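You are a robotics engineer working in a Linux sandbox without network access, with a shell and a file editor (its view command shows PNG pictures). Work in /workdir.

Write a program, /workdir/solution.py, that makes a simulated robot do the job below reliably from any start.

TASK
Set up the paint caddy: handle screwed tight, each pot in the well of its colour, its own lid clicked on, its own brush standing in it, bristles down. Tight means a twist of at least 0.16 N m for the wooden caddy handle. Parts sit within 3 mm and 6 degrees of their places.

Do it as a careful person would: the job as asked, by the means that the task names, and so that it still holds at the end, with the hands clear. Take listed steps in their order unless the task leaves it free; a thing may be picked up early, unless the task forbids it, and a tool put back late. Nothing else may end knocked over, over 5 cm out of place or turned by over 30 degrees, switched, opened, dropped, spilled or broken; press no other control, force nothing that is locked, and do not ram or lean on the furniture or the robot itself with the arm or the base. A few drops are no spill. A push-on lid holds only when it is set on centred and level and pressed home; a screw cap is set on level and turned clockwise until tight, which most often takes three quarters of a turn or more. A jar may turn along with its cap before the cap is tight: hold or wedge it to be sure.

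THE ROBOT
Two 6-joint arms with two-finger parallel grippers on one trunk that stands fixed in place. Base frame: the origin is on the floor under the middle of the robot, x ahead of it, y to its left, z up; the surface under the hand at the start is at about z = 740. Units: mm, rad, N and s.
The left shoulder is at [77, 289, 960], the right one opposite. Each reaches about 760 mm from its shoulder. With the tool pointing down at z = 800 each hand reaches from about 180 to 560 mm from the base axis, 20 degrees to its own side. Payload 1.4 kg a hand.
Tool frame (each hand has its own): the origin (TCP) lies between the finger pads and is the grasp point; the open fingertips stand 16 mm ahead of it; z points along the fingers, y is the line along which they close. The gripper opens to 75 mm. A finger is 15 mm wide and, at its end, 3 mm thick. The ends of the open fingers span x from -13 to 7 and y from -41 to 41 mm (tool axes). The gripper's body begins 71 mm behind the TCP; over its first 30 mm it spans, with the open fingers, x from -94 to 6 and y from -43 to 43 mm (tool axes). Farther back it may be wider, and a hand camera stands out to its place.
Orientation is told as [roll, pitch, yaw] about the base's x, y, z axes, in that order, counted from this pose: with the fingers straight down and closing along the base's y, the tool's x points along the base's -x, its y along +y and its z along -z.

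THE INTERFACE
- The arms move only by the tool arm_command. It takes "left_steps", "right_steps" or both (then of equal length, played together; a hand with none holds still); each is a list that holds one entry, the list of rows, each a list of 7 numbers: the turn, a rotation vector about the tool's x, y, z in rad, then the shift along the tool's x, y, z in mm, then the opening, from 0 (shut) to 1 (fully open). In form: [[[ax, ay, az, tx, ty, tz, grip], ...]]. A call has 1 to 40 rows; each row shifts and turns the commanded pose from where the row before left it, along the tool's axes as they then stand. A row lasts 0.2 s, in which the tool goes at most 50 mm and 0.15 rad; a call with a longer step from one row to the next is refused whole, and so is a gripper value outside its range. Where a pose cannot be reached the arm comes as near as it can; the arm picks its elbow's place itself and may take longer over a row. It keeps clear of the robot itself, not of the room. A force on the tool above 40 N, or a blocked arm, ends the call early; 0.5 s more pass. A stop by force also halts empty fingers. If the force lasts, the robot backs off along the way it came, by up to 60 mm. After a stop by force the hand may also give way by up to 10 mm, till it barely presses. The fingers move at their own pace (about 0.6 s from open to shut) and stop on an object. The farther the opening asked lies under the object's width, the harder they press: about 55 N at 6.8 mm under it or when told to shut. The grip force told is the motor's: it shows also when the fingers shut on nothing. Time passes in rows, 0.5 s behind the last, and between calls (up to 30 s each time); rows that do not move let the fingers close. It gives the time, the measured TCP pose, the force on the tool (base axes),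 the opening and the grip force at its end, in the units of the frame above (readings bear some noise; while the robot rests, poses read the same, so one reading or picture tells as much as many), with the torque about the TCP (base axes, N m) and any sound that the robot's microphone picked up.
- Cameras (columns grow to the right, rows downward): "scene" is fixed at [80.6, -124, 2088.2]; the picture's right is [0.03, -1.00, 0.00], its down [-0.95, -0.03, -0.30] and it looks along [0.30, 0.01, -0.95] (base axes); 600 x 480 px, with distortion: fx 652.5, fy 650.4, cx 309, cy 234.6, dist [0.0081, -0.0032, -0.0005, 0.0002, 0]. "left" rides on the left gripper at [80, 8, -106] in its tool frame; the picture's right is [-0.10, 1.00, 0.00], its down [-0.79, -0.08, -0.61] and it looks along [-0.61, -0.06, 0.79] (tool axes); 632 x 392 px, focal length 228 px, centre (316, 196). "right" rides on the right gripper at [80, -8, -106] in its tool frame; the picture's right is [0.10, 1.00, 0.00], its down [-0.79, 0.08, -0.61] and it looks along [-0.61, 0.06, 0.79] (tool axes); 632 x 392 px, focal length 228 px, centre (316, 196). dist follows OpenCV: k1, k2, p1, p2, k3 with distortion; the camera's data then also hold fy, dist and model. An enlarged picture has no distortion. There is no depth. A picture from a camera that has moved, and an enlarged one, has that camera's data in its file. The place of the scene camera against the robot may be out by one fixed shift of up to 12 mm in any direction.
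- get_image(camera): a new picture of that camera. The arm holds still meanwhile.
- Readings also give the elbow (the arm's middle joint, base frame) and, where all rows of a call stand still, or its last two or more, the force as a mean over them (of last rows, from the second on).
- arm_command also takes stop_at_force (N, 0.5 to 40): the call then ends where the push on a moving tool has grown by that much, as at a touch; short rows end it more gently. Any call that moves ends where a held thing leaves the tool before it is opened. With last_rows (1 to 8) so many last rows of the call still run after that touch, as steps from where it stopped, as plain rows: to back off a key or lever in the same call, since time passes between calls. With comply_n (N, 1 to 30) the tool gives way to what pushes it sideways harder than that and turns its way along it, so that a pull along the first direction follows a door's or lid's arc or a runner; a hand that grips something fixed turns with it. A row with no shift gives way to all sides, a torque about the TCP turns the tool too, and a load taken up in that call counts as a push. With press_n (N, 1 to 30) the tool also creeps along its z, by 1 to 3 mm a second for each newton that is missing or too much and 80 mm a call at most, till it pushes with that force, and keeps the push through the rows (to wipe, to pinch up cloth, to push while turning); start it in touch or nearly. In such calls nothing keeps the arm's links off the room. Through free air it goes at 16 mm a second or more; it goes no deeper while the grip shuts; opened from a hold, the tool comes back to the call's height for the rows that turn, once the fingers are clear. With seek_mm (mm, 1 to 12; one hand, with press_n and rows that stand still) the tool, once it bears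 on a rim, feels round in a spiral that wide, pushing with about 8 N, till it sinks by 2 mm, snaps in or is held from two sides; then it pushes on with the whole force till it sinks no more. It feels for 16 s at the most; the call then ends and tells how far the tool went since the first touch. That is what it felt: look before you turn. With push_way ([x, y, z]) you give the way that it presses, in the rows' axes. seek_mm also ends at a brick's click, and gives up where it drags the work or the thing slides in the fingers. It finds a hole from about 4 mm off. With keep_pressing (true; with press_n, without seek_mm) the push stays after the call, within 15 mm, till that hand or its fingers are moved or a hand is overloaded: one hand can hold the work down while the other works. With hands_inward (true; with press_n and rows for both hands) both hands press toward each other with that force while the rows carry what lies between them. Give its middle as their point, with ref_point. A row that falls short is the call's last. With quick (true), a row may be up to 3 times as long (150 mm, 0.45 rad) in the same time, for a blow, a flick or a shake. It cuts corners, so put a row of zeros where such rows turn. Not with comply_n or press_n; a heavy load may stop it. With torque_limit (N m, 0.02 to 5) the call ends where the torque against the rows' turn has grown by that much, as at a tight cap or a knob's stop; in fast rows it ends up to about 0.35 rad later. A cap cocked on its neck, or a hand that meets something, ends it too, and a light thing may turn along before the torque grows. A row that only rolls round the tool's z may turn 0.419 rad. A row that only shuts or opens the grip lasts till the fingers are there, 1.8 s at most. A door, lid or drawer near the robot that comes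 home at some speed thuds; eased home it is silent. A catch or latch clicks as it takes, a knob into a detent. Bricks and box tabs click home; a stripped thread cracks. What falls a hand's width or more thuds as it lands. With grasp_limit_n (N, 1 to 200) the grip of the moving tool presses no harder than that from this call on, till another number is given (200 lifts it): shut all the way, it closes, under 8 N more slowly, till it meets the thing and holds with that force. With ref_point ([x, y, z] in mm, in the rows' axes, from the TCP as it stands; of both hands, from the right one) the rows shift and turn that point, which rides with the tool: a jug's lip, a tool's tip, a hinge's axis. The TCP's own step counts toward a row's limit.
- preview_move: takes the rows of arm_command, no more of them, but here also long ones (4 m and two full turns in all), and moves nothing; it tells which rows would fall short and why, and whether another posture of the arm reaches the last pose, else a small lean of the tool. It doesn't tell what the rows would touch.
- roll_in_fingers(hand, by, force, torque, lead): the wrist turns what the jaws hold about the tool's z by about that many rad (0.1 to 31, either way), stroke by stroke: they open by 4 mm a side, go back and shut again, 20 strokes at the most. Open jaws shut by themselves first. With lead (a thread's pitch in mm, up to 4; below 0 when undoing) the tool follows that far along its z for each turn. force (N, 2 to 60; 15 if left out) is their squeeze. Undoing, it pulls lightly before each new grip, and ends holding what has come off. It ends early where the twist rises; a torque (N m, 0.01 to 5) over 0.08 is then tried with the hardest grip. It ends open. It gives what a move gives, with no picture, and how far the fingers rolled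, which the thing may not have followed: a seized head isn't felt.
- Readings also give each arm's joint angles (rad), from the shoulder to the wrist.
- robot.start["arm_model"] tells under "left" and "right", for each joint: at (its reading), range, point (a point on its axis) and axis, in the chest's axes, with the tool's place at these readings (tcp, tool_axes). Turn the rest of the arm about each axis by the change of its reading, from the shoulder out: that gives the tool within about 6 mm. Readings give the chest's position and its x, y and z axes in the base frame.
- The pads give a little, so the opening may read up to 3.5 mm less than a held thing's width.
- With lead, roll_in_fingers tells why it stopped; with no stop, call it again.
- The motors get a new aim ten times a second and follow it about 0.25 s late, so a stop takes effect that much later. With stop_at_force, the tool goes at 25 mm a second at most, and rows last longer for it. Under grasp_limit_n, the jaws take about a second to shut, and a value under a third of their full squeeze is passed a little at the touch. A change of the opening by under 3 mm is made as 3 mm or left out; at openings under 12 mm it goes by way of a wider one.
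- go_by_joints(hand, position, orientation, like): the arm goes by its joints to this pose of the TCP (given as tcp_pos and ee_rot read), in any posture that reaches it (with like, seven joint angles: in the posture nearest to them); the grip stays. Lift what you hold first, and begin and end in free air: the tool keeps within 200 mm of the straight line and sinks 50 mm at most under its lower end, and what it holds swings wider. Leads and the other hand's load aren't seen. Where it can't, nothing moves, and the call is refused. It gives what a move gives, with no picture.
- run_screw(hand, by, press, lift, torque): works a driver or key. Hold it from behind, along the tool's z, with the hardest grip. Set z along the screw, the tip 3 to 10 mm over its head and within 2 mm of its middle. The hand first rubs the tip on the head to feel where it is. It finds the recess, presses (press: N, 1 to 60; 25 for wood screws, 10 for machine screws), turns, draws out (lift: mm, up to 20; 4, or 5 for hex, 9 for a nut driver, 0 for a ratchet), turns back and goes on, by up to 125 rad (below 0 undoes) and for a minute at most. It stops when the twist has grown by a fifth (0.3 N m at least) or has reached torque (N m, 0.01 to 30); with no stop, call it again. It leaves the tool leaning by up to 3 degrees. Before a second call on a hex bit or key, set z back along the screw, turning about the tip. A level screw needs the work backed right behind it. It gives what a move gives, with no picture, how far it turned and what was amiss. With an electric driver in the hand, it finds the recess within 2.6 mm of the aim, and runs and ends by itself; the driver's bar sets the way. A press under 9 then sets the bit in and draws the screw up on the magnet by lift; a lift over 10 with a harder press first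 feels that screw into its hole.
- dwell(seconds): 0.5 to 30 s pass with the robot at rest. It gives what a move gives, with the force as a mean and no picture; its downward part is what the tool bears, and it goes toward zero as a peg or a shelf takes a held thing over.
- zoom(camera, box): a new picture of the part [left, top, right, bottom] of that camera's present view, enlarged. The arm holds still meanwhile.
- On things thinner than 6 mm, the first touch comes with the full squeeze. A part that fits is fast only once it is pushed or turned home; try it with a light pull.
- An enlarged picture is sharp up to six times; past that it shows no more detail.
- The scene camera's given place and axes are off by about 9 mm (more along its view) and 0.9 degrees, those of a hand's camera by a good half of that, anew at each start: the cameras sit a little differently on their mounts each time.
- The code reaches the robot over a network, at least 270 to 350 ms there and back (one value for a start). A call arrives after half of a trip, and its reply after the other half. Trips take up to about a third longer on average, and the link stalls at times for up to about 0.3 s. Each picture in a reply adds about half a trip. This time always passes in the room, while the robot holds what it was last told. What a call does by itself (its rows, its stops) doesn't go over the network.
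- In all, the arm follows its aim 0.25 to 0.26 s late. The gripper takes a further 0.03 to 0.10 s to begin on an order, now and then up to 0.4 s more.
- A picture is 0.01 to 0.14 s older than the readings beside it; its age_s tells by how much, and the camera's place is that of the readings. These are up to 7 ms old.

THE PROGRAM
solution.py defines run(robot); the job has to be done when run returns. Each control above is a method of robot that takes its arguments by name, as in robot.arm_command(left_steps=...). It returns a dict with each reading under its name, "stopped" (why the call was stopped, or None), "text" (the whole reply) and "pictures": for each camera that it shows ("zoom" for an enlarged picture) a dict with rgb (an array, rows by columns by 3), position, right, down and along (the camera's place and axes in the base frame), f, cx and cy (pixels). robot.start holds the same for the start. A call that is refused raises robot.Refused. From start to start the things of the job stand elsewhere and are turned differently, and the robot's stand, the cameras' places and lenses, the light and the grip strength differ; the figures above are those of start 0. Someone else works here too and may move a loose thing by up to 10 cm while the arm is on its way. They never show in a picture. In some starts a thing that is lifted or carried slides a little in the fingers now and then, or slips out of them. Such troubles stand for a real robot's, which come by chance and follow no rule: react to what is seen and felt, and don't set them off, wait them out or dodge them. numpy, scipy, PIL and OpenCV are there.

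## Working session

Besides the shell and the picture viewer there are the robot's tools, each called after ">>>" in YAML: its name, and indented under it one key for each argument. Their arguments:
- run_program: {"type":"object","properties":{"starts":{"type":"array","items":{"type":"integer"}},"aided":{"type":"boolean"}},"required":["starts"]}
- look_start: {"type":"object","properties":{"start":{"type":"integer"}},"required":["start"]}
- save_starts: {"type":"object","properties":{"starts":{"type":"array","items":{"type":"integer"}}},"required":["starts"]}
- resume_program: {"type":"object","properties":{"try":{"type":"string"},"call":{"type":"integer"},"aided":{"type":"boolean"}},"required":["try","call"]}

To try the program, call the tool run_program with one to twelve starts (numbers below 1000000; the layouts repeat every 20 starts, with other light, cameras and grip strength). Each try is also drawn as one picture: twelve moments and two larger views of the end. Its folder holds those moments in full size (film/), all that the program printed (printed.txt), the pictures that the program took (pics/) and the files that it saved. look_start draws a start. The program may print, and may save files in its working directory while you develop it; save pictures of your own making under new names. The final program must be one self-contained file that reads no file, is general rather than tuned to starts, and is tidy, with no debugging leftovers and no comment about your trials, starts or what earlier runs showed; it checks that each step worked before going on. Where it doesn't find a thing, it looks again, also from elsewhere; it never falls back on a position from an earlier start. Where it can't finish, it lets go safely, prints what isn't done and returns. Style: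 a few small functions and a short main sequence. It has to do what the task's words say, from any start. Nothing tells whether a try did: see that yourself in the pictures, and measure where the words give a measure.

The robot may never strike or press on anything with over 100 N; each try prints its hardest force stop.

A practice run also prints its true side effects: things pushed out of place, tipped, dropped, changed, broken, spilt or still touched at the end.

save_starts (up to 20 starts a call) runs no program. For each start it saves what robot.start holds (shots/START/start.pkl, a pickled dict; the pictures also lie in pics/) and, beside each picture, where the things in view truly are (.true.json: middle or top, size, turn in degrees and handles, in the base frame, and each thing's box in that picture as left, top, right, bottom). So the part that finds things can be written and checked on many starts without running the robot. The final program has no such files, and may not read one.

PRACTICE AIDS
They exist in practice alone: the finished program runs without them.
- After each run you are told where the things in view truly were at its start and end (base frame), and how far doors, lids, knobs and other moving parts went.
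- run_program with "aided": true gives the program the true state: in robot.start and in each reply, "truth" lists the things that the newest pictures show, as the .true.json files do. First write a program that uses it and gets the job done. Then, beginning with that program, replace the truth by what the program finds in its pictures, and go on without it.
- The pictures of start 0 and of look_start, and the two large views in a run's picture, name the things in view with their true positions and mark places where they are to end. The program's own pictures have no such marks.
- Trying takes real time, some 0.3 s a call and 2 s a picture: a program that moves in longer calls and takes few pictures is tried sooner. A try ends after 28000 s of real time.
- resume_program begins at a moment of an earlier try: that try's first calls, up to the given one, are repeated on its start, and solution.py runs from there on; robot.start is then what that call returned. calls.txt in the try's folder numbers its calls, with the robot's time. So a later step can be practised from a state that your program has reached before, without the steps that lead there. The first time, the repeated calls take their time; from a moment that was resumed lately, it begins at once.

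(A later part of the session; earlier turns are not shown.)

>>> run_program:
  starts: [177,178,179,180,181,182,183,184,185,186]

```text
start 177: the program ran to its end; ended at 1657 s after 769 calls; force stops 0; side effects: none; picture: runs/053_start177/film.png
truly, at the start (base frame, mm): paint caddy middle [482.0, 53.0, 764.0], turned -97.0 degrees; red paint pot middle [314.0, 218.0, 771.0], turned -5.0 degrees; red chubby brush middle [532.0, -223.0, 822.0], turned -96.0 degrees; yellow paint pot middle [575.0, 305.0, 771.0], turned 96.0 degrees; yellow chubby brush middle [527.0, -268.0, 822.0], turned -96.0 degrees; green paint pot middle [631.0, 79.0, 771.0], turned 150.0 degrees; green chubby brush middle [523.0, -314.0, 822.0], turned -96.0 degrees; blue paint pot middle [471.0, 333.0, 771.0], turned -34.0 degrees; blue chubby brush middle [536.0, -177.0, 822.0], turned -96.0 degrees; wooden caddy handle middle [319.0, -280.0, 757.0], turned -83.0 degrees; red funnel lid middle [315.0, -3.0, 751.0], turned 123.0 degrees; yellow funnel lid middle [358.0, 329.0, 751.0], turned 32.0 degrees; green funnel lid middle [406.0, -229.0, 751.0], turned 162.0 degrees; blue funnel lid middle [350.0, -103.0, 751.0], turned -133.0 degrees; brush block middle [530.0, -245.0, 764.0], turned -96.0 degrees
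truly, at the end (base frame, mm): paint caddy middle [483.0, 52.0, 764.0], turned -97.0 degrees; red paint pot middle [506.0, 188.0, 779.0], turned 1.0 degrees; red chubby brush middle [506.0, 189.0, 826.0], turned -48.0 degrees; yellow paint pot middle [497.0, 113.0, 779.0], turned 15.0 degrees; yellow chubby brush middle [497.0, 114.0, 827.0], turned -42.0 degrees; green paint pot middle [481.0, -11.0, 779.0], turned -120.0 degrees; green chubby brush middle [480.0, -11.0, 826.0], turned -61.0 degrees; blue paint pot middle [472.0, -85.0, 779.0], turned -107.0 degrees; blue chubby brush middle [471.0, -86.0, 827.0], turned -78.0 degrees; wooden caddy handle middle [489.0, 51.0, 827.0], turned -79.0 degrees; red funnel lid middle [506.0, 188.0, 811.0], turned 159.0 degrees; yellow funnel lid middle [497.0, 113.0, 811.0], turned -68.0 degrees; green funnel lid middle [481.0, -11.0, 811.0], turned -139.0 degrees; blue funnel lid middle [472.0, -85.0, 811.0], turned -147.0 degrees
The caddy is set up.

start 178: the program ran to its end; ended at 1459 s after 699 calls; force stops 0; side effects: none; picture: runs/053_start178/film.png
truly, at the start (base frame, mm): paint caddy middle [471.0, 99.0, 764.0], turned 91.0 degrees; red paint pot middle [429.0, 539.0, 771.0], turned -52.0 degrees; red chubby brush middle [513.0, -183.0, 822.0], turned -74.0 degrees; yellow paint pot middle [246.0, 167.0, 771.0], turned 78.0 degrees; yellow chubby brush middle [526.0, -227.0, 822.0], turned -74.0 degrees; green paint pot middle [554.0, 393.0, 771.0], turned -154.0 degrees; green chubby brush middle [539.0, -271.0, 822.0], turned -74.0 degrees; blue paint pot middle [430.0, 350.0, 771.0], turned -131.0 degrees; blue chubby brush middle [501.0, -138.0, 822.0], turned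 -74.0 degrees; wooden caddy handle middle [355.0, 82.0, 757.0], turned -118.0 degrees; red funnel lid middle [323.0, 287.0, 751.0], turned 125.0 degrees; yellow funnel lid middle [228.0, 312.0, 751.0], turned 71.0 degrees; green funnel lid middle [318.0, -117.0, 751.0], turned 172.0 degrees; blue funnel lid middle [573.0, 226.0, 751.0], turned 95.0 degrees; brush block middle [520.0, -205.0, 764.0], turned -74.0 degrees
truly, at the end (base frame, mm): paint caddy middle [470.0, 99.0, 764.0], turned 91.0 degrees; red paint pot middle [465.0, -38.0, 779.0], turned -128.0 degrees; red chubby brush middle [464.0, -39.0, 827.0], turned 10.0 degrees; yellow paint pot middle [464.0, 37.0, 779.0], turned -13.0 degrees; yellow chubby brush middle [464.0, 36.0, 827.0], turned -2.0 degrees; green paint pot middle [463.0, 160.0, 779.0], turned -22.0 degrees; green chubby brush middle [463.0, 160.0, 826.0], turned -44.0 degrees; blue paint pot middle [461.0, 236.0, 779.0], turned -100.0 degrees; blue chubby brush middle [461.0, 237.0, 826.0], turned -32.0 degrees; wooden caddy handle middle [464.0, 99.0, 827.0], turned 132.0 degrees; red funnel lid middle [465.0, -38.0, 811.0], turned 112.0 degrees; yellow funnel lid middle [464.0, 37.0, 811.0], turned -8.0 degrees; green funnel lid middle [463.0, 160.0, 811.0], turned 154.0 degrees; blue funnel lid middle [461.0, 236.0, 811.0], turned 113.0 degrees
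The caddy is set up.

start 179: the program ran to its end; ended at 1766 s after 835 calls; force stops 0; side effects: none; picture: runs/053_start179/film.png
truly, at the start (base frame, mm): paint caddy middle [478.0, 46.0, 764.0], turned -104.0 degrees; red paint pot middle [389.0, 327.0, 771.0], turned 141.0 degrees; red chubby brush middle [488.0, -260.0, 822.0], turned -84.0 degrees; yellow paint pot middle [597.0, 394.0, 771.0], turned -5.0 degrees; yellow chubby brush middle [492.0, -306.0, 822.0], turned -84.0 degrees; green paint pot middle [366.0, 417.0, 771.0], turned -70.0 degrees; green chubby brush middle [497.0, -352.0, 822.0], turned -84.0 degrees; blue paint pot middle [249.0, 148.0, 771.0], turned 83.0 degrees; blue chubby brush middle [483.0, -214.0, 822.0], turned -84.0 degrees; wooden caddy handle middle [307.0, -193.0, 757.0], turned -6.0 degrees; red funnel lid middle [254.0, -93.0, 751.0], turned 111.0 degrees; yellow funnel lid middle [335.0, 38.0, 751.0], turned 116.0 degrees; green funnel lid middle [304.0, -297.0, 751.0], turned 136.0 degrees; blue funnel lid middle [256.0, 265.0, 751.0], turned -32.0 degrees; brush block middle [490.0, -283.0, 764.0], turned -84.0 degrees; leaflet middle [727.0, 122.0, 873.0], turned -101.0 degrees
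truly, at the end (base frame, mm): paint caddy middle [478.0, 48.0, 764.0], turned -104.0 degrees; red paint pot middle [517.0, 179.0, 779.0], turned 119.0 degrees; red chubby brush middle [517.0, 179.0, 826.0], turned -58.0 degrees; yellow paint pot middle [500.0, 106.0, 779.0], turned -97.0 degrees; yellow chubby brush middle [500.0, 107.0, 827.0], turned -45.0 degrees; green paint pot middle [468.0, -14.0, 779.0], turned 128.0 degrees; green chubby brush middle [468.0, -15.0, 826.0], turned -46.0 degrees; blue paint pot middle [449.0, -87.0, 779.0], turned 39.0 degrees; blue chubby brush middle [449.0, -86.0, 826.0], turned -69.0 degrees; wooden caddy handle middle [484.0, 46.0, 827.0], turned 75.0 degrees; red funnel lid middle [517.0, 179.0, 811.0], turned 175.0 degrees; yellow funnel lid middle [500.0, 106.0, 811.0], turned 65.0 degrees; green funnel lid middle [468.0, -14.0, 811.0], turned 165.0 degrees; blue funnel lid middle [449.0, -87.0, 811.0], turned -161.0 degrees; brush block middle [490.0, -283.0, 764.0], turned -84.0 degrees
The caddy is set up.

start 180: the program ran to its end; ended at 2392 s after 1027 calls; force stops 0; side effects: none; picture: runs/053_start180/film.png
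truly, at the start (base frame, mm): paint caddy middle [535.0, -65.0, 764.0], turned -91.0 degrees; red paint pot middle [466.0, 194.0, 771.0], turned 69.0 degrees; red chubby brush middle [428.0, -357.0, 822.0], turned -58.0 degrees; yellow paint pot middle [611.0, 162.0, 771.0], turned 90.0 degrees; yellow chubby brush middle [453.0, -396.0, 822.0], turned -58.0 degrees; green paint pot middle [498.0, 281.0, 771.0], turned -71.0 degrees; green chubby brush middle [478.0, -434.0, 822.0], turned -58.0 degrees; blue paint pot middle [375.0, 276.0, 771.0], turned 108.0 degrees; blue chubby brush middle [404.0, -318.0, 822.0], turned -58.0 degrees; wooden caddy handle middle [394.0, 52.0, 757.0], turned -2.0 degrees; red funnel lid middle [668.0, -171.0, 751.0], turned 99.0 degrees; yellow funnel lid middle [348.0, 163.0, 751.0], turned 162.0 degrees; green funnel lid middle [327.0, -100.0, 751.0], turned -168.0 degrees; blue funnel lid middle [635.0, 14.0, 751.0], turned -88.0 degrees; brush block middle [441.0, -376.0, 764.0], turned -58.0 degrees
truly, at the end (base frame, mm): paint caddy middle [534.0, -65.0, 764.0], turned -91.0 degrees; red paint pot middle [543.0, 72.0, 779.0], turned 86.0 degrees; red chubby brush middle [428.0, -357.0, 822.0], turned -58.0 degrees; yellow paint pot middle [542.0, -4.0, 779.0], turned 40.0 degrees; yellow chubby brush middle [453.0, -396.0, 822.0], turned -58.0 degrees; green paint pot middle [540.0, -127.0, 779.0], turned -45.0 degrees; green chubby brush middle [478.0, -434.0, 822.0], turned -58.0 degrees; blue paint pot middle [538.0, -202.0, 779.0], turned 70.0 degrees; blue chubby brush middle [404.0, -318.0, 822.0], turned -58.0 degrees; wooden caddy handle middle [540.0, -65.0, 827.0], turned 171.0 degrees; red funnel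 lid middle [543.0, 72.0, 811.0], turned 91.0 degrees; yellow funnel lid middle [542.0, -4.0, 811.0], turned 130.0 degrees; green funnel lid middle [540.0, -127.0, 811.0], turned -146.0 degrees; blue funnel lid middle [649.0, -37.0, 751.0], turned -83.0 degrees; brush block middle [441.0, -376.0, 764.0], turned -58.0 degrees
Setback: the blue lid is not where it was
Setback: the blue lid is out of reach
Setback: the blue lid is out of reach
Setback: the blue lid is out of reach
Setback: the blue lid is out of reach
Setback: the blue lid is out of reach
Setback: the blue lid is out of reach
Setback: the blue lid is out of reach
Setback: the blue lid is out of reach
Setback: the blue lid is out of reach
Setback: the blue lid is out of reach
Setback: the blue lid is out of reach
Not done: blue lid, red brush, yellow brush, green brush, blue brush

start 181: the program ran to its end; ended at 1645 s after 785 calls; force stops 0; side effects: none; picture: runs/053_start181/film.png
truly, at the start (base frame, mm): paint caddy middle [441.0, 6.0, 764.0], turned -89.0 degrees; red paint pot middle [553.0, 100.0, 771.0], turned -47.0 degrees; red chubby brush middle [403.0, -336.0, 822.0], turned -58.0 degrees; yellow paint pot middle [648.0, 276.0, 771.0], turned -115.0 degrees; yellow chubby brush middle [428.0, -375.0, 822.0], turned -58.0 degrees; green paint pot middle [587.0, -15.0, 771.0], turned -4.0 degrees; green chubby brush middle [453.0, -413.0, 822.0], turned -58.0 degrees; blue paint pot middle [486.0, 324.0, 771.0], turned -165.0 degrees; blue chubby brush middle [379.0, -297.0, 822.0], turned -58.0 degrees; wooden caddy handle middle [570.0, -130.0, 757.0], turned 40.0 degrees; red funnel lid middle [301.0, -74.0, 751.0], turned -91.0 degrees; yellow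 funnel lid middle [321.0, 132.0, 751.0], turned 152.0 degrees; green funnel lid middle [545.0, -286.0, 751.0], turned -156.0 degrees; blue funnel lid middle [317.0, 19.0, 751.0], turned -53.0 degrees; brush block middle [416.0, -355.0, 764.0], turned -58.0 degrees
truly, at the end (base frame, mm): paint caddy middle [440.0, 4.0, 764.0], turned -89.0 degrees; red paint pot middle [444.0, 140.0, 779.0], turned -49.0 degrees; red chubby brush middle [445.0, 140.0, 827.0], turned -36.0 degrees; yellow paint pot middle [445.0, 65.0, 779.0], turned -175.0 degrees; yellow chubby brush middle [445.0, 65.0, 827.0], turned 9.0 degrees; green paint pot middle [447.0, -58.0, 779.0], turned 38.0 degrees; green chubby brush middle [446.0, -59.0, 827.0], turned -9.0 degrees; blue paint pot middle [447.0, -133.0, 779.0], turned 126.0 degrees; blue chubby brush middle [446.0, -133.0, 826.0], turned -33.0 degrees; wooden caddy handle middle [446.0, 4.0, 827.0], turned 147.0 degrees; red funnel lid middle [444.0, 140.0, 811.0], turned -56.0 degrees; yellow funnel lid middle [445.0, 65.0, 811.0], turned 98.0 degrees; green funnel lid middle [447.0, -58.0, 811.0], turned -73.0 degrees; blue funnel lid middle [447.0, -133.0, 811.0], turned -83.0 degrees; brush block middle [416.0, -355.0, 764.0], turned -58.0 degrees
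The caddy is set up.

start 182: the program ran to its end; ended at 1292 s after 501 calls; force stops 0; side effects: caddy handle on the floor; picture: runs/053_start182/film.png
truly, at the start (base frame, mm): paint caddy middle [472.0, 36.0, 764.0], turned -92.0 degrees; red paint pot middle [529.0, 261.0, 771.0], turned -19.0 degrees; red chubby brush middle [433.0, -251.0, 822.0], turned -78.0 degrees; yellow paint pot middle [520.0, 428.0, 771.0], turned 75.0 degrees; yellow chubby brush middle [442.0, -296.0, 822.0], turned -78.0 degrees; green paint pot middle [653.0, 279.0, 771.0], turned -166.0 degrees; green chubby brush middle [452.0, -341.0, 822.0], turned -78.0 degrees; blue paint pot middle [612.0, 116.0, 771.0], turned 43.0 degrees; blue chubby brush middle [423.0, -206.0, 822.0], turned -78.0 degrees; wooden caddy handle middle [273.0, 174.0, 757.0], turned -115.0 degrees; red funnel lid middle [331.0, -96.0, 751.0], turned -93.0 degrees; yellow funnel lid middle [435.0, 362.0, 751.0], turned 174.0 degrees; green funnel lid middle [365.0, 170.0, 751.0], turned 73.0 degrees; blue funnel lid middle [598.0, -60.0, 751.0], turned 64.0 degrees; brush block middle [437.0, -273.0, 764.0], turned -78.0 degrees
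truly, at the end (base frame, mm): paint caddy middle [472.0, 36.0, 764.0], turned -92.0 degrees; red paint pot middle [529.0, 261.0, 771.0], turned -19.0 degrees; red chubby brush middle [433.0, -251.0, 822.0], turned -78.0 degrees; yellow paint pot middle [520.0, 428.0, 771.0], turned 75.0 degrees; yellow chubby brush middle [442.0, -296.0, 822.0], turned -78.0 degrees; green paint pot middle [653.0, 279.0, 771.0], turned -166.0 degrees; green chubby brush middle [452.0, -341.0, 822.0], turned -78.0 degrees; blue paint pot middle [612.0, 116.0, 771.0], turned 43.0 degrees; blue chubby brush middle [423.0, -206.0, 822.0], turned -78.0 degrees; red funnel lid middle [331.0, -96.0, 751.0], turned -93.0 degrees; yellow funnel lid middle [435.0, 362.0, 751.0], turned 174.0 degrees; green funnel lid middle [365.0, 170.0, 751.0], turned 73.0 degrees; blue funnel lid middle [598.0, -60.0, 751.0], turned 64.0 degrees; brush block middle [437.0, -273.0, 764.0], turned -78.0 degrees
Setback: the brown handle is not where it was
Setback: the brown handle is not to be seen
Setback: the brown handle is not to be seen
Setback: the brown handle is not to be seen
Setback: the brown handle is not to be seen
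Setback: the brown handle is not to be seen
Setback: the brown handle is not to be seen
Setback: the brown handle is not to be seen
Setback: the brown handle is not to be seen
Setback: the brown handle is not to be seen
Not done: brown handle, red pot, yellow pot, green pot, blue pot, red lid, yellow lid, green lid, blue lid, red brush, yellow brush, green brush, blue brush

start 183: the program ran to its end; ended at 1472 s after 705 calls; force stops 0; side effects: none; picture: runs/053_start183/film.png
truly, at the start (base frame, mm): paint caddy middle [493.0, 29.0, 764.0], turned -87.0 degrees; red paint pot middle [330.0, 402.0, 771.0], turned 50.0 degrees; red chubby brush middle [532.0, -258.0, 822.0], turned -69.0 degrees; yellow paint pot middle [579.0, 453.0, 771.0], turned -60.0 degrees; yellow chubby brush middle [549.0, -301.0, 822.0], turned -69.0 degrees; green paint pot middle [277.0, 184.0, 771.0], turned 11.0 degrees; green chubby brush middle [565.0, -344.0, 822.0], turned -69.0 degrees; blue paint pot middle [586.0, 273.0, 771.0], turned 176.0 degrees; blue chubby brush middle [516.0, -215.0, 822.0], turned -69.0 degrees; wooden caddy handle middle [638.0, -109.0, 757.0], turned -54.0 degrees; red funnel lid middle [309.0, -100.0, 751.0], turned 134.0 degrees; yellow funnel lid middle [473.0, 262.0, 751.0], turned 53.0 degrees; green funnel lid middle [425.0, -205.0, 751.0], turned 43.0 degrees; blue funnel lid middle [371.0, 135.0, 751.0], turned -137.0 degrees; brush block middle [541.0, -280.0, 764.0], turned -69.0 degrees
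truly, at the end (base frame, mm): paint caddy middle [493.0, 28.0, 764.0], turned -87.0 degrees; red paint pot middle [493.0, 166.0, 779.0], turned 10.0 degrees; red chubby brush middle [493.0, 166.0, 826.0], turned -47.0 degrees; yellow paint pot middle [496.0, 90.0, 779.0], turned -140.0 degrees; yellow chubby brush middle [495.0, 89.0, 826.0], turned -36.0 degrees; green paint pot middle [502.0, -34.0, 779.0], turned 19.0 degrees; green chubby brush middle [502.0, -35.0, 827.0], turned -30.0 degrees; blue paint pot middle [506.0, -109.0, 779.0], turned 125.0 degrees; blue chubby brush middle [506.0, -110.0, 826.0], turned -54.0 degrees; wooden caddy handle middle [499.0, 29.0, 827.0], turned 43.0 degrees; red funnel lid middle [493.0, 166.0, 811.0], turned 173.0 degrees; yellow funnel lid middle [496.0, 90.0, 811.0], turned 31.0 degrees; green funnel lid middle [502.0, -34.0, 811.0], turned 93.0 degrees; blue funnel lid middle [506.0, -109.0, 811.0], turned -165.0 degrees
The caddy is set up.

start 184: the program ran to its end; ended at 2186 s after 1017 calls; force stops 0; side effects: none; picture: runs/053_start184/film.png
truly, at the start (base frame, mm): paint caddy middle [480.0, 0.0, 764.0], turned -90.0 degrees; red paint pot middle [506.0, 296.0, 771.0], turned 59.0 degrees; red chubby brush middle [456.0, -319.0, 822.0], turned -88.0 degrees; yellow paint pot middle [269.0, 166.0, 771.0], turned -125.0 degrees; yellow chubby brush middle [458.0, -365.0, 822.0], turned -88.0 degrees; green paint pot middle [395.0, 453.0, 771.0], turned -49.0 degrees; green chubby brush middle [460.0, -411.0, 822.0], turned -88.0 degrees; blue paint pot middle [334.0, 256.0, 771.0], turned 93.0 degrees; blue chubby brush middle [455.0, -274.0, 822.0], turned -88.0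 degrees; wooden caddy handle middle [592.0, 13.0, 757.0], turned -20.0 degrees; red funnel lid middle [409.0, 268.0, 751.0], turned 169.0 degrees; yellow funnel lid middle [612.0, 154.0, 751.0], turned 147.0 degrees; green funnel lid middle [354.0, -277.0, 751.0], turned -140.0 degrees; blue funnel lid middle [363.0, 126.0, 751.0], turned -127.0 degrees; brush block middle [457.0, -342.0, 764.0], turned -88.0 degrees
truly, at the end (base frame, mm): paint caddy middle [480.0, 1.0, 764.0], turned -90.0 degrees; red paint pot middle [485.0, 137.0, 779.0], turned 39.0 degrees; red chubby brush middle [485.0, 137.0, 827.0], turned -47.0 degrees; yellow paint pot middle [485.0, 62.0, 779.0], turned -9.0 degrees; yellow chubby brush middle [486.0, 62.0, 826.0], turned -16.0 degrees; green paint pot middle [485.0, -62.0, 779.0], turned -19.0 degrees; green chubby brush middle [484.0, -62.0, 826.0], turned -65.0 degrees; blue paint pot middle [485.0, -137.0, 779.0], turned 49.0 degrees; blue chubby brush middle [483.0, -137.0, 827.0], turned -40.0 degrees; wooden caddy handle middle [486.0, 1.0, 827.0], turned -6.0 degrees; red funnel lid middle [485.0, 137.0, 811.0], turned 135.0 degrees; yellow funnel lid middle [485.0, 62.0, 811.0], turned 117.0 degrees; green funnel lid middle [485.0, -62.0, 811.0], turned -73.0 degrees; blue funnel lid middle [485.0, -137.0, 811.0], turned -1.0 degrees; brush block middle [457.0, -343.0, 764.0], turned -88.0 degrees
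Setback: a part slipped from the fingers
Setback: a part slipped from the fingers
Setback: a part slipped from the fingers
The caddy is set up.

start 185: the program ran to its end; ended at 1519 s after 732 calls; force stops 0; side effects: none; picture: runs/053_start185/film.png
truly, at the start (base frame, mm): paint caddy middle [471.0, 58.0, 764.0], turned 91.0 degrees; red paint pot middle [268.0, 303.0, 771.0], turned -165.0 degrees; red chubby brush middle [545.0, -282.0, 822.0], turned -83.0 degrees; yellow paint pot middle [597.0, 525.0, 771.0], turned -129.0 degrees; yellow chubby brush middle [551.0, -328.0, 822.0], turned -83.0 degrees; green paint pot middle [541.0, 395.0, 771.0], turned 57.0 degrees; green chubby brush middle [556.0, -373.0, 822.0], turned -83.0 degrees; blue paint pot middle [360.0, 160.0, 771.0], turned 112.0 degrees; blue chubby brush middle [539.0, -236.0, 822.0], turned -83.0 degrees; wooden caddy handle middle [342.0, -117.0, 757.0], turned -107.0 degrees; red funnel lid middle [633.0, -154.0, 751.0], turned 1.0 degrees; yellow funnel lid middle [425.0, 289.0, 751.0], turned 175.0 degrees; green funnel lid middle [435.0, -255.0, 751.0], turned -9.0 degrees; blue funnel lid middle [624.0, 167.0, 751.0], turned 104.0 degrees; brush block middle [548.0, -305.0, 764.0], turned -83.0 degrees
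truly, at the end (base frame, mm): paint caddy middle [470.0, 58.0, 764.0], turned 91.0 degrees; red paint pot middle [467.0, -80.0, 779.0], turned 82.0 degrees; red chubby brush middle [467.0, -81.0, 826.0], turned -57.0 degrees; yellow paint pot middle [465.0, -5.0, 779.0], turned -144.0 degrees; yellow chubby brush middle [465.0, -5.0, 827.0], turned 2.0 degrees; green paint pot middle [462.0, 119.0, 779.0], turned -14.0 degrees; green chubby brush middle [462.0, 119.0, 826.0], turned -52.0 degrees; blue paint pot middle [461.0, 194.0, 779.0], turned 70.0 degrees; blue chubby brush middle [461.0, 193.0, 826.0], turned -57.0 degrees; wooden caddy handle middle [464.0, 58.0, 827.0], turned -22.0 degrees; red funnel lid middle [467.0, -80.0, 811.0], turned 26.0 degrees; yellow funnel lid middle [465.0, -5.0, 811.0], turned 167.0 degrees; green funnel lid middle [462.0, 119.0, 811.0], turned -1.0 degrees; blue funnel lid middle [461.0, 194.0, 811.0], turned 118.0 degrees
The caddy is set up.

start 186: the program ran to its end; ended at 1741 s after 863 calls; force stops 0; side effects: none; picture: runs/053_start186/film.png
truly, at the start (base frame, mm): paint caddy middle [667.0, -200.0, 764.0], turned 93.0 degrees; red paint pot middle [392.0, 344.0, 771.0], turned 156.0 degrees; red chubby brush middle [455.0, -326.0, 822.0], turned -89.0 degrees; yellow paint pot middle [571.0, 241.0, 771.0], turned 22.0 degrees; yellow chubby brush middle [456.0, -372.0, 822.0], turned -89.0 degrees; green paint pot middle [608.0, 334.0, 771.0], turned -9.0 degrees; green chubby brush middle [457.0, -418.0, 822.0], turned -89.0 degrees; blue paint pot middle [543.0, 19.0, 771.0], turned 149.0 degrees; blue chubby brush middle [455.0, -280.0, 822.0], turned -89.0 degrees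; wooden caddy handle middle [329.0, -241.0, 757.0], turned 123.0 degrees; red funnel lid middle [674.0, 129.0, 751.0], turned 85.0 degrees; yellow funnel lid middle [501.0, -84.0, 751.0], turned 98.0 degrees; green funnel lid middle [544.0, -178.0, 751.0], turned -41.0 degrees; blue funnel lid middle [380.0, 32.0, 751.0], turned 8.0 degrees; brush block middle [456.0, -349.0, 764.0], turned -89.0 degrees
truly, at the end (base frame, mm): paint caddy middle [626.0, -207.0, 764.0], turned 93.0 degrees; red paint pot middle [627.0, -344.0, 779.0], turned 24.0 degrees; red chubby brush middle [627.0, -343.0, 826.0], turned -91.0 degrees; yellow paint pot middle [622.0, -269.0, 779.0], turned -3.0 degrees; yellow chubby brush middle [622.0, -268.0, 826.0], turned -61.0 degrees; green paint pot middle [616.0, -145.0, 779.0], turned -63.0 degrees; green chubby brush middle [616.0, -144.0, 826.0], turned -55.0 degrees; blue paint pot middle [611.0, -71.0, 779.0], turned 115.0 degrees; blue chubby brush middle [611.0, -71.0, 827.0], turned -74.0 degrees; wooden caddy handle middle [620.0, -207.0, 827.0], turned -120.0 degrees; red funnel lid middle [627.0, -344.0, 811.0], turned -5.0 degrees; yellow funnel lid middle [622.0, -269.0, 811.0], turned 115.0 degrees; green funnel lid middle [616.0, -145.0, 811.0], turned -87.0 degrees; blue funnel lid middle [611.0, -71.0, 811.0], turned -27.0 degrees; brush block middle [456.0, -349.0, 764.0], turned -89.0 degrees
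The caddy is set up.
```

```bash
cd /workdir; ls; ls runs 2>/dev/null | tail -30; wc -l src/*.py solution.py
```

```text
__pycache__
dev
pics
runs
shots
solution.py
src
src_old1
src_old2
src_old3
src_old4
src_old5
src_old6
src_old7
start0
050_start158
050_start159
050_start160
050_start161
050_start162
050_start163
050_start164
050_start165
050_start166
051_start164
052_start167
052_start168
052_start169
052_start170
052_start171
052_start172
052_start173
052_start174
052_start175
052_start176
053_start177
053_start178
053_start179
053_start180
053_start181
053_start182
053_start183
053_start184
053_start185
053_start186
   308 src/p1_base.py
   145 src/p2_vision.py
   175 src/p3_things.py
   110 src/p4_world.py
   142 src/p5_cal.py
   226 src/p5_survey.py
   257 src/p6_moves.py
   378 src/p7_steps.py
    65 src/p8_main.py
  1760 solution.py
  3566 total
```

```bash
cd /workdir; ls runs/053_start182 runs/053_start182/pics runs/053_start182/film; cat runs/053_start182/printed.txt; cut -c1-220 runs/053_start182/calls.txt | head -80
```

```text
runs/053_start182:
calls.txt
film
film.png
pics
printed.txt
solution.py

runs/053_start182/film:
00_0s.png
01_43s.png
02_77s.png
03_123s.png
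04_186s.png
05_278s.png
06_348s.png
07_533s.png
08_776s.png
09_977s.png
10_1149s.png
11_1292s.png

runs/053_start182/pics:
000_left.json
000_left.png
000_right.json
000_right.png
000_scene.json
000_scene.png
005_left.json
005_left.png
008_left.json
008_left.png
011_left.json
011_left.png
013_left.json
013_left.png
016_left.json
016_left.png
019_left.json
019_left.png
021_left.json
021_left.png
024_left.json
024_left.png
027_left.json
027_left.png
029_left.json
029_left.png
033_left.json
033_left.png
036_left.json
036_left.png
041_right.json
041_right.png
043_right.json
043_right.png
046_right.json
046_right.png
049_right.json
049_right.png
052_right.json
052_right.png
054_right.json
054_right.png
057_right.json
057_right.png
060_right.json
060_right.png
062_right.json
062_right.png
065_right.json
065_right.png
067_right.json
067_right.png
071_left.json
071_left.png
076_left.json
076_left.png
079_left.json
079_left.png
081_left.json
081_left.png
083_left.json
083_left.png
086_left.json
086_left.png
088_left.json
088_left.png
090_left.json
090_left.png
093_left.json
093_left.png
095_left.json
095_left.png
098_left.json
098_left.png
104_right.json
104_right.png
106_right.json
106_right.png
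108_right.json
108_right.png
111_right.json
111_right.png
113_right.json
113_right.png
115_right.json
115_right.png
117_right.json
117_right.png
120_right.json
120_right.png
122_right.json
122_right.png
124_right.json
124_right.png
129_zoom.json
129_zoom.png
134_left.json
134_left.png
137_left.json
137_left.png
139_left.json
139_left.png
141_left.json
141_left.png
143_left.json
143_left.png
147_left.json
147_left.png
149_left.json
149_left.png
151_left.json
151_left.png
153_left.json
153_left.png
156_left.json
156_left.png
160_right.json
160_right.png
162_right.json
162_right.png
165_right.json
165_right.png
167_right.json
167_right.png
169_right.json
169_right.png
171_right.json
171_right.png
173_right.json
173_right.png
175_right.json
175_right.png
178_right.json
178_right.png
180_right.json
180_right.png
184_left.json
184_left.png
186_left.json
186_left.png
188_left.json
188_left.png
191_left.json
191_left.png
193_left.json
193_left.png
195_left.json
195_left.png
198_left.json
198_left.png
200_left.json
200_left.png
202_left.json
202_left.png
204_left.json
204_left.png
209_right.json
209_right.png
211_right.json
211_right.png
213_right.json
213_right.png
215_right.json
215_right.png
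217_right.json
217_right.png
219_right.json
219_right.png
221_right.json
221_right.png
224_right.json
224_right.png
226_right.json
226_right.png
228_right.json
228_right.png
232_left.json
232_left.png
234_left.json
234_left.png
237_left.json
237_left.png
239_left.json
239_left.png
241_left.json
241_left.png
243_left.json
243_left.png
245_left.json
245_left.png
247_left.json
247_left.png
250_left.json
250_left.png
252_left.json
252_left.png
256_right.json
256_right.png
258_right.json
258_right.png
260_right.json
260_right.png
262_right.json
262_right.png
265_right.json
265_right.png
267_right.json
267_right.png
269_right.json
269_right.png
271_right.json
271_right.png
273_right.json
273_right.png
275_right.json
275_right.png
279_left.json
279_left.png
282_left.json
282_left.png
284_left.json
284_left.png
286_left.json
286_left.png
288_left.json
288_left.png
290_left.json
290_left.png
292_left.json
292_left.png
294_left.json
294_left.png
296_left.json
296_left.png
299_left.json
299_left.png
303_right.json
303_right.png
305_right.json
305_right.png
307_right.json
307_right.png
309_right.json
309_right.png
311_right.json
311_right.png
313_right.json
313_right.png
315_right.json
315_right.png
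317_right.json
317_right.png
320_right.json
320_right.png
322_right.json
322_right.png
327_left.json
327_left.png
330_left.json
330_left.png
332_left.json
332_left.png
334_left.json
334_left.png
336_left.json
336_left.png
338_left.json
338_left.png
340_left.json
340_left.png
342_left.json
342_left.png
344_left.json
344_left.png
346_left.json
346_left.png
350_right.json
350_right.png
352_right.json
352_right.png
354_right.json
354_right.png
356_right.json
356_right.png
358_right.json
358_right.png
360_right.json
360_right.png
362_right.json
362_right.png
364_right.json
364_right.png
366_right.json
366_right.png
368_right.json
368_right.png
374_left.json
374_left.png
376_left.json
376_left.png
378_left.json
378_left.png
381_left.json
381_left.png
383_left.json
383_left.png
385_left.json
385_left.png
387_left.json
387_left.png
389_left.json
389_left.png
391_left.json
391_left.png
393_left.json
393_left.png
397_right.json
397_right.png
399_right.json
399_right.png
402_right.json
402_right.png
404_right.json
404_right.png
406_right.json
406_right.png
408_right.json
408_right.png
410_right.json
410_right.png
412_right.json
412_right.png
414_right.json
414_right.png
417_right.json
417_right.png
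421_left.json
421_left.png
423_left.json
423_left.png
425_left.json
425_left.png
427_left.json
427_left.png
429_left.json
429_left.png
431_left.json
431_left.png
433_left.json
433_left.png
435_left.json
435_left.png
437_left.json
437_left.png
440_left.json
440_left.png
443_right.json
443_right.png
445_right.json
445_right.png
447_right.json
447_right.png
450_right.json
450_right.png
452_right.json
452_right.png
454_right.json
454_right.png
456_right.json
456_right.png
458_right.json
458_right.png
461_right.json
461_right.png
463_right.json
463_right.png
467_left.json
467_left.png
469_left.json
469_left.png
471_left.json
471_left.png
473_left.json
473_left.png
475_left.json
475_left.png
477_left.json
477_left.png
479_left.json
479_left.png
482_left.json
482_left.png
484_left.json
484_left.png
486_left.json
486_left.png
489_right.json
489_right.png
491_right.json
491_right.png
493_right.json
493_right.png
496_right.json
496_right.png
498_right.json
498_right.png
501_right.json
501_right.png
503_right.json
503_right.png
505_right.json
505_right.png
507_right.json
507_right.png
509_right.json
509_right.png
513_left.json
513_left.png
515_left.json
515_left.png
517_left.json
517_left.png
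519_left.json
519_left.png
521_left.json
521_left.png
524_left.json
524_left.png
526_left.json
526_left.png
528_left.json
528_left.png
530_left.json
530_left.png
532_left.json
532_left.png
535_right.json
535_right.png
537_right.json
537_right.png
539_right.json
539_right.png
541_right.json
541_right.png
543_right.json
543_right.png
546_right.json
546_right.png
548_right.json
548_right.png
551_right.json
551_right.png
553_right.json
553_right.png
555_right.json
555_right.png
Setback: the brown handle is not where it was
Setback: the brown handle is not to be seen
Setback: the brown handle is not to be seen
Setback: the brown handle is not to be seen
Setback: the brown handle is not to be seen
Setback: the brown handle is not to be seen
Setback: the brown handle is not to be seen
Setback: the brown handle is not to be seen
Setback: the brown handle is not to be seen
Setback: the brown handle is not to be seen
Not done: brown handle, red pot, yellow pot, green pot, blue pot, red lid, yellow lid, green lid, blue lid, red brush, yellow brush, green brush, blue brush
1 4.1 s arm_command
2 6.8 s arm_command
3 10.4 s arm_command
4 10.8 s get_image
5 15.7 s arm_command
6 16.0 s get_image
7 20.8 s arm_command
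8 21.1 s get_image
9 24.8 s arm_command
10 25.1 s get_image
11 28.7 s arm_command
12 29.1 s get_image
13 33.9 s arm_command
14 34.2 s get_image
15 38.4 s arm_command
16 38.8 s get_image
17 43.4 s arm_command
18 43.7 s get_image
19 48.7 s arm_command
20 49.1 s get_image
21 53.5 s arm_command
22 53.8 s get_image
23 58.9 s arm_command
24 59.2 s get_image
25 64.0 s arm_command
26 64.3 s get_image
27 70.9 s arm_command
28 76.6 s arm_command
29 76.9 s get_image
30 81.2 s arm_command
31 81.5 s get_image
32 86.3 s arm_command
33 86.7 s get_image
34 92.3 s arm_command
35 92.7 s get_image
36 98.8 s arm_command
37 99.1 s get_image
38 104.0 s arm_command
39 104.3 s get_image
40 108.9 s arm_command
41 109.3 s get_image
42 113.5 s arm_command
43 113.8 s get_image
44 118.9 s arm_command
45 119.2 s get_image
46 123.2 s arm_command
47 123.6 s get_image
48 127.8 s arm_command
49 128.1 s get_image
50 134.2 s arm_command
51 140.5 s arm_command
52 140.8 s get_image
53 147.5 s arm_command
54 148.5 s go_by_joints
55 152.7 s arm_command
56 153.1 s get_image
57 157.3 s arm_command
58 157.7 s get_image
59 160.3 s arm_command
60 160.6 s get_image
61 163.5 s arm_command
62 163.8 s get_image
63 166.4 s arm_command
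64 166.8 s get_image
65 170.0 s arm_command
66 170.3 s get_image
67 172.8 s arm_command
68 173.1 s get_image
69 175.5 s arm_command
70 175.9 s get_image
71 179.7 s arm_command
72 180.0 s get_image
73 186.1 s arm_command
74 186.4 s get_image
75 187.7 s go_by_joints
76 192.3 s arm_command
77 193.3 s go_by_joints
78 197.6 s arm_command
79 197.9 s get_image
80 202.2 s arm_command
```

```bash
cd /workdir; cat src/p1_base.py
```

```text
"""Set up the paint caddy: handle, pots, lids, brushes.

Each arm first calibrates itself on the caddy. Parts are found by fitting their outlines in the
hand cameras' pictures, moved with planned tilted grasps, and checked after every step.
Units: mm, rad, N. Poses are 4 x 4 matrices in the base frame.
"""
from collections import namedtuple
from contextlib import contextmanager, suppress
from itertools import islice, product

import cv2
import numpy as np
from numpy.linalg import inv, norm
from scipy.ndimage import label, uniform_filter1d
from scipy.spatial.transform import Rotation

TABLE = 740.0
UP = np.array([0.0, 0.0, 1.0])
SIDES = {"left": 1, "right": -1}
COLOURS = ("red", "yellow", "green", "blue")


class Trouble(Exception):
    """A step did not work out."""


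# ---------------------------------------------------------------- geometry

def rot(vector):
    return Rotation.from_rotvec(np.array(vector, float)).as_matrix()


def rotvec(matrix):
    return Rotation.from_matrix(matrix).as_rotvec()


def about(axis, angle):
    """Rotation matrices about x (0), y (1) or z (2) for an array of angles."""
    i, j = (axis + 1) % 3, (axis + 2) % 3
    R = np.zeros(np.shape(angle) + (3, 3))
    R[..., axis, axis] = 1
    R[..., i, i] = R[..., j, j] = np.cos(angle)
    R[..., j, i] = np.sin(angle)
    R[..., i, j] = -np.sin(angle)
    return R


def pose(R=np.eye(3), p=(0, 0, 0)):
    T = np.zeros(np.broadcast_shapes(np.shape(R)[:-2], np.shape(p)[:-1]) + (4, 4))
    T[..., :3, :3], T[..., :3, 3], T[..., 3, 3] = R, p, 1
    return T


def apply(T, points):
    return np.asarray(points, float) @ np.swapaxes(T[..., :3, :3], -1, -2) + (
        T[..., :3, 3] if np.ndim(points) == 1 else T[..., None, :3, 3])


def shifted(T, offset):
    return pose(T[..., :3, :3], T[..., :3, 3] + offset)


def nudged(T, x):
    """The pose moved by a shift and a rotation vector along its own axes."""
    return T @ pose(rot(x[3:]), x[:3])


def difference(A, B):
    """The inverse of nudged: what takes pose A to pose B."""
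    D = inv(A) @ B
    return np.concatenate([D[..., :3, 3], rotvec(D[..., :3, :3])], -1)


def unit(v):
    return v / np.maximum(norm(v, axis=-1, keepdims=True), 1e-9)


def tool_pose(position, yaw=0.0, tilt=0.0):
    """Fingers closing level, pointing down but for a tilt toward the direction yaw."""
    return pose(about(2, yaw) @ about(1, np.pi - np.asarray(tilt)), position)


def between(A, B, step=20.0, turn=0.1):
    """Poses along the straight way from A to B, without A."""
    x = difference(A, B)
    n = int(max(norm(x[:3]) / step, norm(x[3:]) / turn)) + 1
    return np.array([nudged(A, x * k / n) for k in range(1, n + 1)])


def jacobian(f, x, steps):
    value = f(x)
    return value, np.column_stack([(f(x + d) - value) / d.sum() for d in np.diag(steps)])


# ---------------------------------------------------------------- the arms

LOW = np.array([-2.5, -1.45, 0.5, -1.48, 0.15, -2.0])
HIGH = np.array([2.9, 2.0, 2.95, 1.48, 3.0, 2.0])
WRIST = np.array([-44.0, 0.0, -166.3])                         # in the tool frame

FRICTION = np.array([6, 0, 10, 9.5, 9.5, 10.3]) / 1000         # a joint trails its aim by this,
LOADED = np.array([0, 5.3, 1.6, 6, 14, 0]) / 1e5               # and by this per mm of the hand's lever
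DROOP = np.array([0, -0.5, -1.5, 2, -8, 0]) / 1e5
STIFFNESS = np.array([80, 80, 80, 10, 10, 10]) * 1000.0        # N mm per rad
WRIST_TORQUE = 1200.0                                          # N mm that a push may ask of it
BACKLASH = np.radians([0.15, 0.08, 0.03, 0.05, 0.12, 0.05])
SAG = np.radians([0, 1.2, 0.6, 4.5, 5.5, 0]) / 1000            # per mm of the hand's lever


def frames(side, q):
    """Tool pose, and a point and the axis of each joint, for joint angles q."""
    s = SIDES[side]
    q = np.moveaxis(np.asarray(q, float), -1, 0)
    links = [about(2, -s * q[0])]
    for axis, angle in ((1, q[1]), (1, q[2]), (1, q[3]), (0, -s * q[4]), (1, q[5])):
        links.append(links[-1] @ about(axis, angle))
    points = [np.broadcast_to([60.0, 300.0 * s, 960.0], q.shape[1:] + (3,))]
    for R, length in zip(links, ([20, 0, 0], [0, 0, 264], [-60, 0, 245], [0, 0, 74], [0, 0, 0])):
        points.append(points[-1] + R @ np.array(length, float))
    axes = [R[..., k] * sign for R, k, sign in zip(links, (2, 1, 1, 1, 0, 1), (-s, 1, 1, 1, -s, 1))]
    R = links[-1] @ about(0, s * np.pi / 2)
    return pose(R, points[-1] - R @ WRIST), np.stack(points, -2), np.stack(axes, -2)


def levers(side, q):
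    """The lever by which the hand's weight turns each joint."""
    T, points, axes = frames(side, q)
    return (np.cross(apply(T, [-35, 0, -100])[..., None, :] - points, -UP) * axes).sum(-1)


def forward(side, q):
    return frames(side, q)[0]


def inverse(side, T):
    """Joint angles for tool poses; the elbow comes out straight where they are too far."""
    s = SIDES[side]
    x, y, height = np.moveaxis(apply(T, WRIST) - [60, 300 * s, 960], -1, 0)
    swing = np.arctan2(y, x)
    R = about(2, -swing) @ T[..., :3, :3]
    pitch = np.arctan2(R[..., 0, 2], R[..., 2, 2]) % (2 * np.pi)
    yaw = np.arccos(np.clip(-s * R[..., 1, 2], -1, 1))
    rest = about(0, s * yaw) @ about(1, -pitch) @ R
    out, up = np.hypot(x, y) - 20 - 74 * np.sin(pitch), height - 74 * np.cos(pitch)
    fore = np.hypot(60, 245)
    bend = np.arccos(np.clip((out ** 2 + up ** 2 - 264 ** 2 - fore ** 2) / (528 * fore), -1, 1))
    lift = np.arctan2(out, up) - np.arctan2(fore * np.sin(bend), 264 + fore * np.cos(bend))
    elbow = bend + np.arctan2(60, 245)
    roll = np.arctan2(-rest[..., 2, 0], rest[..., 0, 0])
    return np.stack([-s * swing, lift, elbow, pitch - lift - elbow, yaw, roll], -1)


class Arm:
    """One arm, moved by true poses: offsets, sag, backlash and friction are allowed for."""

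    def __init__(self, robot, side):
        self.robot, self.side = robot, side
        self.shoulder = np.array([60.0, 300.0 * SIDES[side], 960.0])
        self.errors = np.zeros(18)        # joint offsets, camera seat, sag, base shift and lean
        self.slack = np.zeros(6)
        self.drift = 0                    # rows played since the commanded pose was last known for sure
        self.load = None                  # the part in the fingers
        self.held = self.gripped = None   # its pose in the tool frame: as last seen, and as it was gripped
        self.q = np.delete(robot.start[side + "_joint angles"], 2)
        self.note(robot.start)
        self.rest()
        self.opening = 75.0
        self.heard = ""
        self.lens = View(robot.start["pictures"][side], np.eye(4))
        self.white = self.lens.white      # the colour of grey things in its latest picture
        self.doubt = 12                   # how far off the fingers may be in its pictures
        self.mount = inv(forward(side, self.q)) @ camera_pose(robot.start["pictures"][side])

    def reading(self, reply):
        R = Rotation.from_euler("xyz", reply[self.side + "_ee_rot"]).as_matrix() @ about(1, np.pi)
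        return inverse(self.side, pose(R, reply[self.side + "_tcp_pos"]))

    def note(self, reply, passed=()):
        for q in [*passed, self.reading(reply)]:
            self.slack = np.clip(self.slack - (q - self.q), -BACKLASH, BACKLASH)
            self.q = q
        self.force = np.array(reply.get(self.side + "_mean force", reply[self.side + "_contact_force"]))  # DEV
        self.twist = reply[self.side + "_ft_torque"][2]
        self.width = reply[self.side + "_width"]
        if self.load:
            self.load.pose = self.tool @ self.held

    def bending(self, q, errors):
        """True joint angles less their readings, backlash aside."""
        return errors[:6] + SAG * (1 + errors[12]) * levers(self.side, q)

    def base(self, errors):
        return nudged(pose(p=self.shoulder), [*errors[13:], 0]) @ pose(p=-self.shoulder)

    def at(self, q, errors=None):
        """The tool's true pose at these joint readings."""
        errors = self.errors if errors is None else errors
        return self.base(errors) @ forward(self.side, q + self.bending(q, errors))

    @property
    def tool(self):
        return self.at(self.q + self.slack)

    @property
    def eye(self):
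        """The camera's true pose in the tool frame."""
        return nudged(self.mount, self.errors[6:12])

    def joints(self, T):
        q = inverse(self.side, inv(self.base(self.errors)) @ T)
        return q - self.bending(q, self.errors)

    def room(self, T):
        """How far the nearest joint is from its limit at these poses; below 0 is out of reach."""
        q = self.joints(T)
        return np.minimum(q - LOW, HIGH - q).min(-1)

    def send(self, aims, **options):
        """Play joint aims as rows of round numbers, each making up for the rounding of the last."""
        rows = []
        for goal in forward(self.side, np.array(aims)):
            for T in between(self.commanded, goal, 47, 0.143):
                x = difference(self.commanded, T)
                x = np.r_[x[:3].round(1), x[3:].round(3)]
                self.commanded = nudged(self.commanded, x)
                rows.append([*x[3:].tolist(), *x[:3].tolist(), self.opening / 75])
        for first in range(0, len(rows), 40):
            reply = self.robot.arm_command(**{self.side + "_steps": [rows[first:first + 40]]}, **options)
            self.heard += " ".join(line for line in reply["text"].splitlines() if line.startswith("heard"))
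            self.drift += 1000 if "out of reach" in reply["text"] else len(rows[first:first + 40])
            lost = self.load and ("left the tool" in reply["text"] or reply[self.side + "_width"] < self.width - 6)
            if lost or reply["stopped"]:
                self.load = None if lost else self.load
                self.note(reply)
                self.rest()
                self.drift = 1000
                raise Trouble("a part slipped from the fingers" if lost else reply["stopped"])
        self.aim = np.array(aims[-1])
        return reply

    def rest(self):
        self.aim, self.way, self.push = self.q.copy(), np.zeros(6), 0.0
        self.commanded = forward(self.side, self.q)

    def anchor(self):
        """Make the commanded pose known again where a stop or many rows left it in doubt. Needs free air."""
        if self.drift < 120:
            return
        T = forward(self.side, self.q)
        angles = Rotation.from_matrix(T[:3, :3] @ about(1, np.pi)).as_euler("xyz")
        with suppress(self.robot.Refused):
            reply = self.robot.go_by_joints(hand=self.side, position=T[:3, 3].tolist(), orientation=angles.tolist(),
                                            like=np.insert(self.q, 2, 0).tolist())
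            self.rest()
            self.note(reply)
            self.drift = 0

    def yielding(self, q, pushes):
        """How far the joints give under downward pushes, which lean a little where the wrist is too weak."""
        T, points, axes = frames(self.side, q)
        reach = T[:, None, :3, 3] - points
        out, drop = reach[:, 3] * [1, 1, 0], np.maximum(-reach[:, 3, 2], 50)
        aside = np.clip((pushes * norm(out, axis=1) - WRIST_TORQUE) / drop, 0, 0.3 * pushes)
        forces = unit(out) * aside[:, None] - UP * pushes[:, None]
        return (np.cross(axes, reach) * forces[:, None]).sum(-1) / STIFFNESS

    def follow(self, path, push=0.0):
        """Move through joint angles, leading each joint by its friction and by a downward push."""
        slack, last, aims, passed = self.slack, self.q + self.slack, [], []
        for q in np.clip(path, LOW, HIGH):
            moving = abs(q - last) > 0.0015
            self.way = np.where(moving, np.sign(q - last), self.way)
            slack = np.where(moving, -self.way * BACKLASH, slack)
            last = np.where(moving, q, last)
            passed.append(last - slack)
            lever = levers(self.side, q)
            aims.append(passed[-1] + self.way * (FRICTION + LOADED * abs(lever)) + DROOP * lever)
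        pushes = np.interp(np.arange(1, len(aims) + 1), [0, min(len(aims), 8)], [self.push, push])
        aims, self.push = list(aims + self.yielding(np.array(passed), pushes)), push
        self.note(self.send(aims + aims[-1:] * 2), passed[:-1])

    def line(self, T, step=20.0):
        self.follow(self.joints(between(self.tool, T, step)))

    def swing(self, T):
        """Go to a pose with all joints turning evenly."""
        start, end = self.q + self.slack, self.joints(T)
        share = np.linspace(0, 1, int(abs(end - start).max() / 0.09) + 4)[1:, None]
        self.follow(start + (end - start) * (share + share ** 2 * (3 - 2 * share)) / 2)

    def settle(self, T, within=1.0):
        for _ in range(3):
            self.line(T, 3)
            if norm(self.tool[:2, 3] - T[:2, 3]) < within:
                break

    def press(self, T, push):
        """Stay over T at the present height, pushing down."""
        self.follow(self.joints(np.array([shifted(T, UP * (self.tool[2, 3] - T[2, 3]))] * 4)), push)

    def grip(self, opening, **options):
        self.opening = float(np.clip(opening, 0, 75))
        self.note(self.send([self.aim] * 2, **options))


def camera_pose(picture):
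    axes = np.column_stack([picture[k] for k in ("right", "down", "along")])
    return pose(Rotation.from_matrix(axes).as_matrix(), picture["position"])
```

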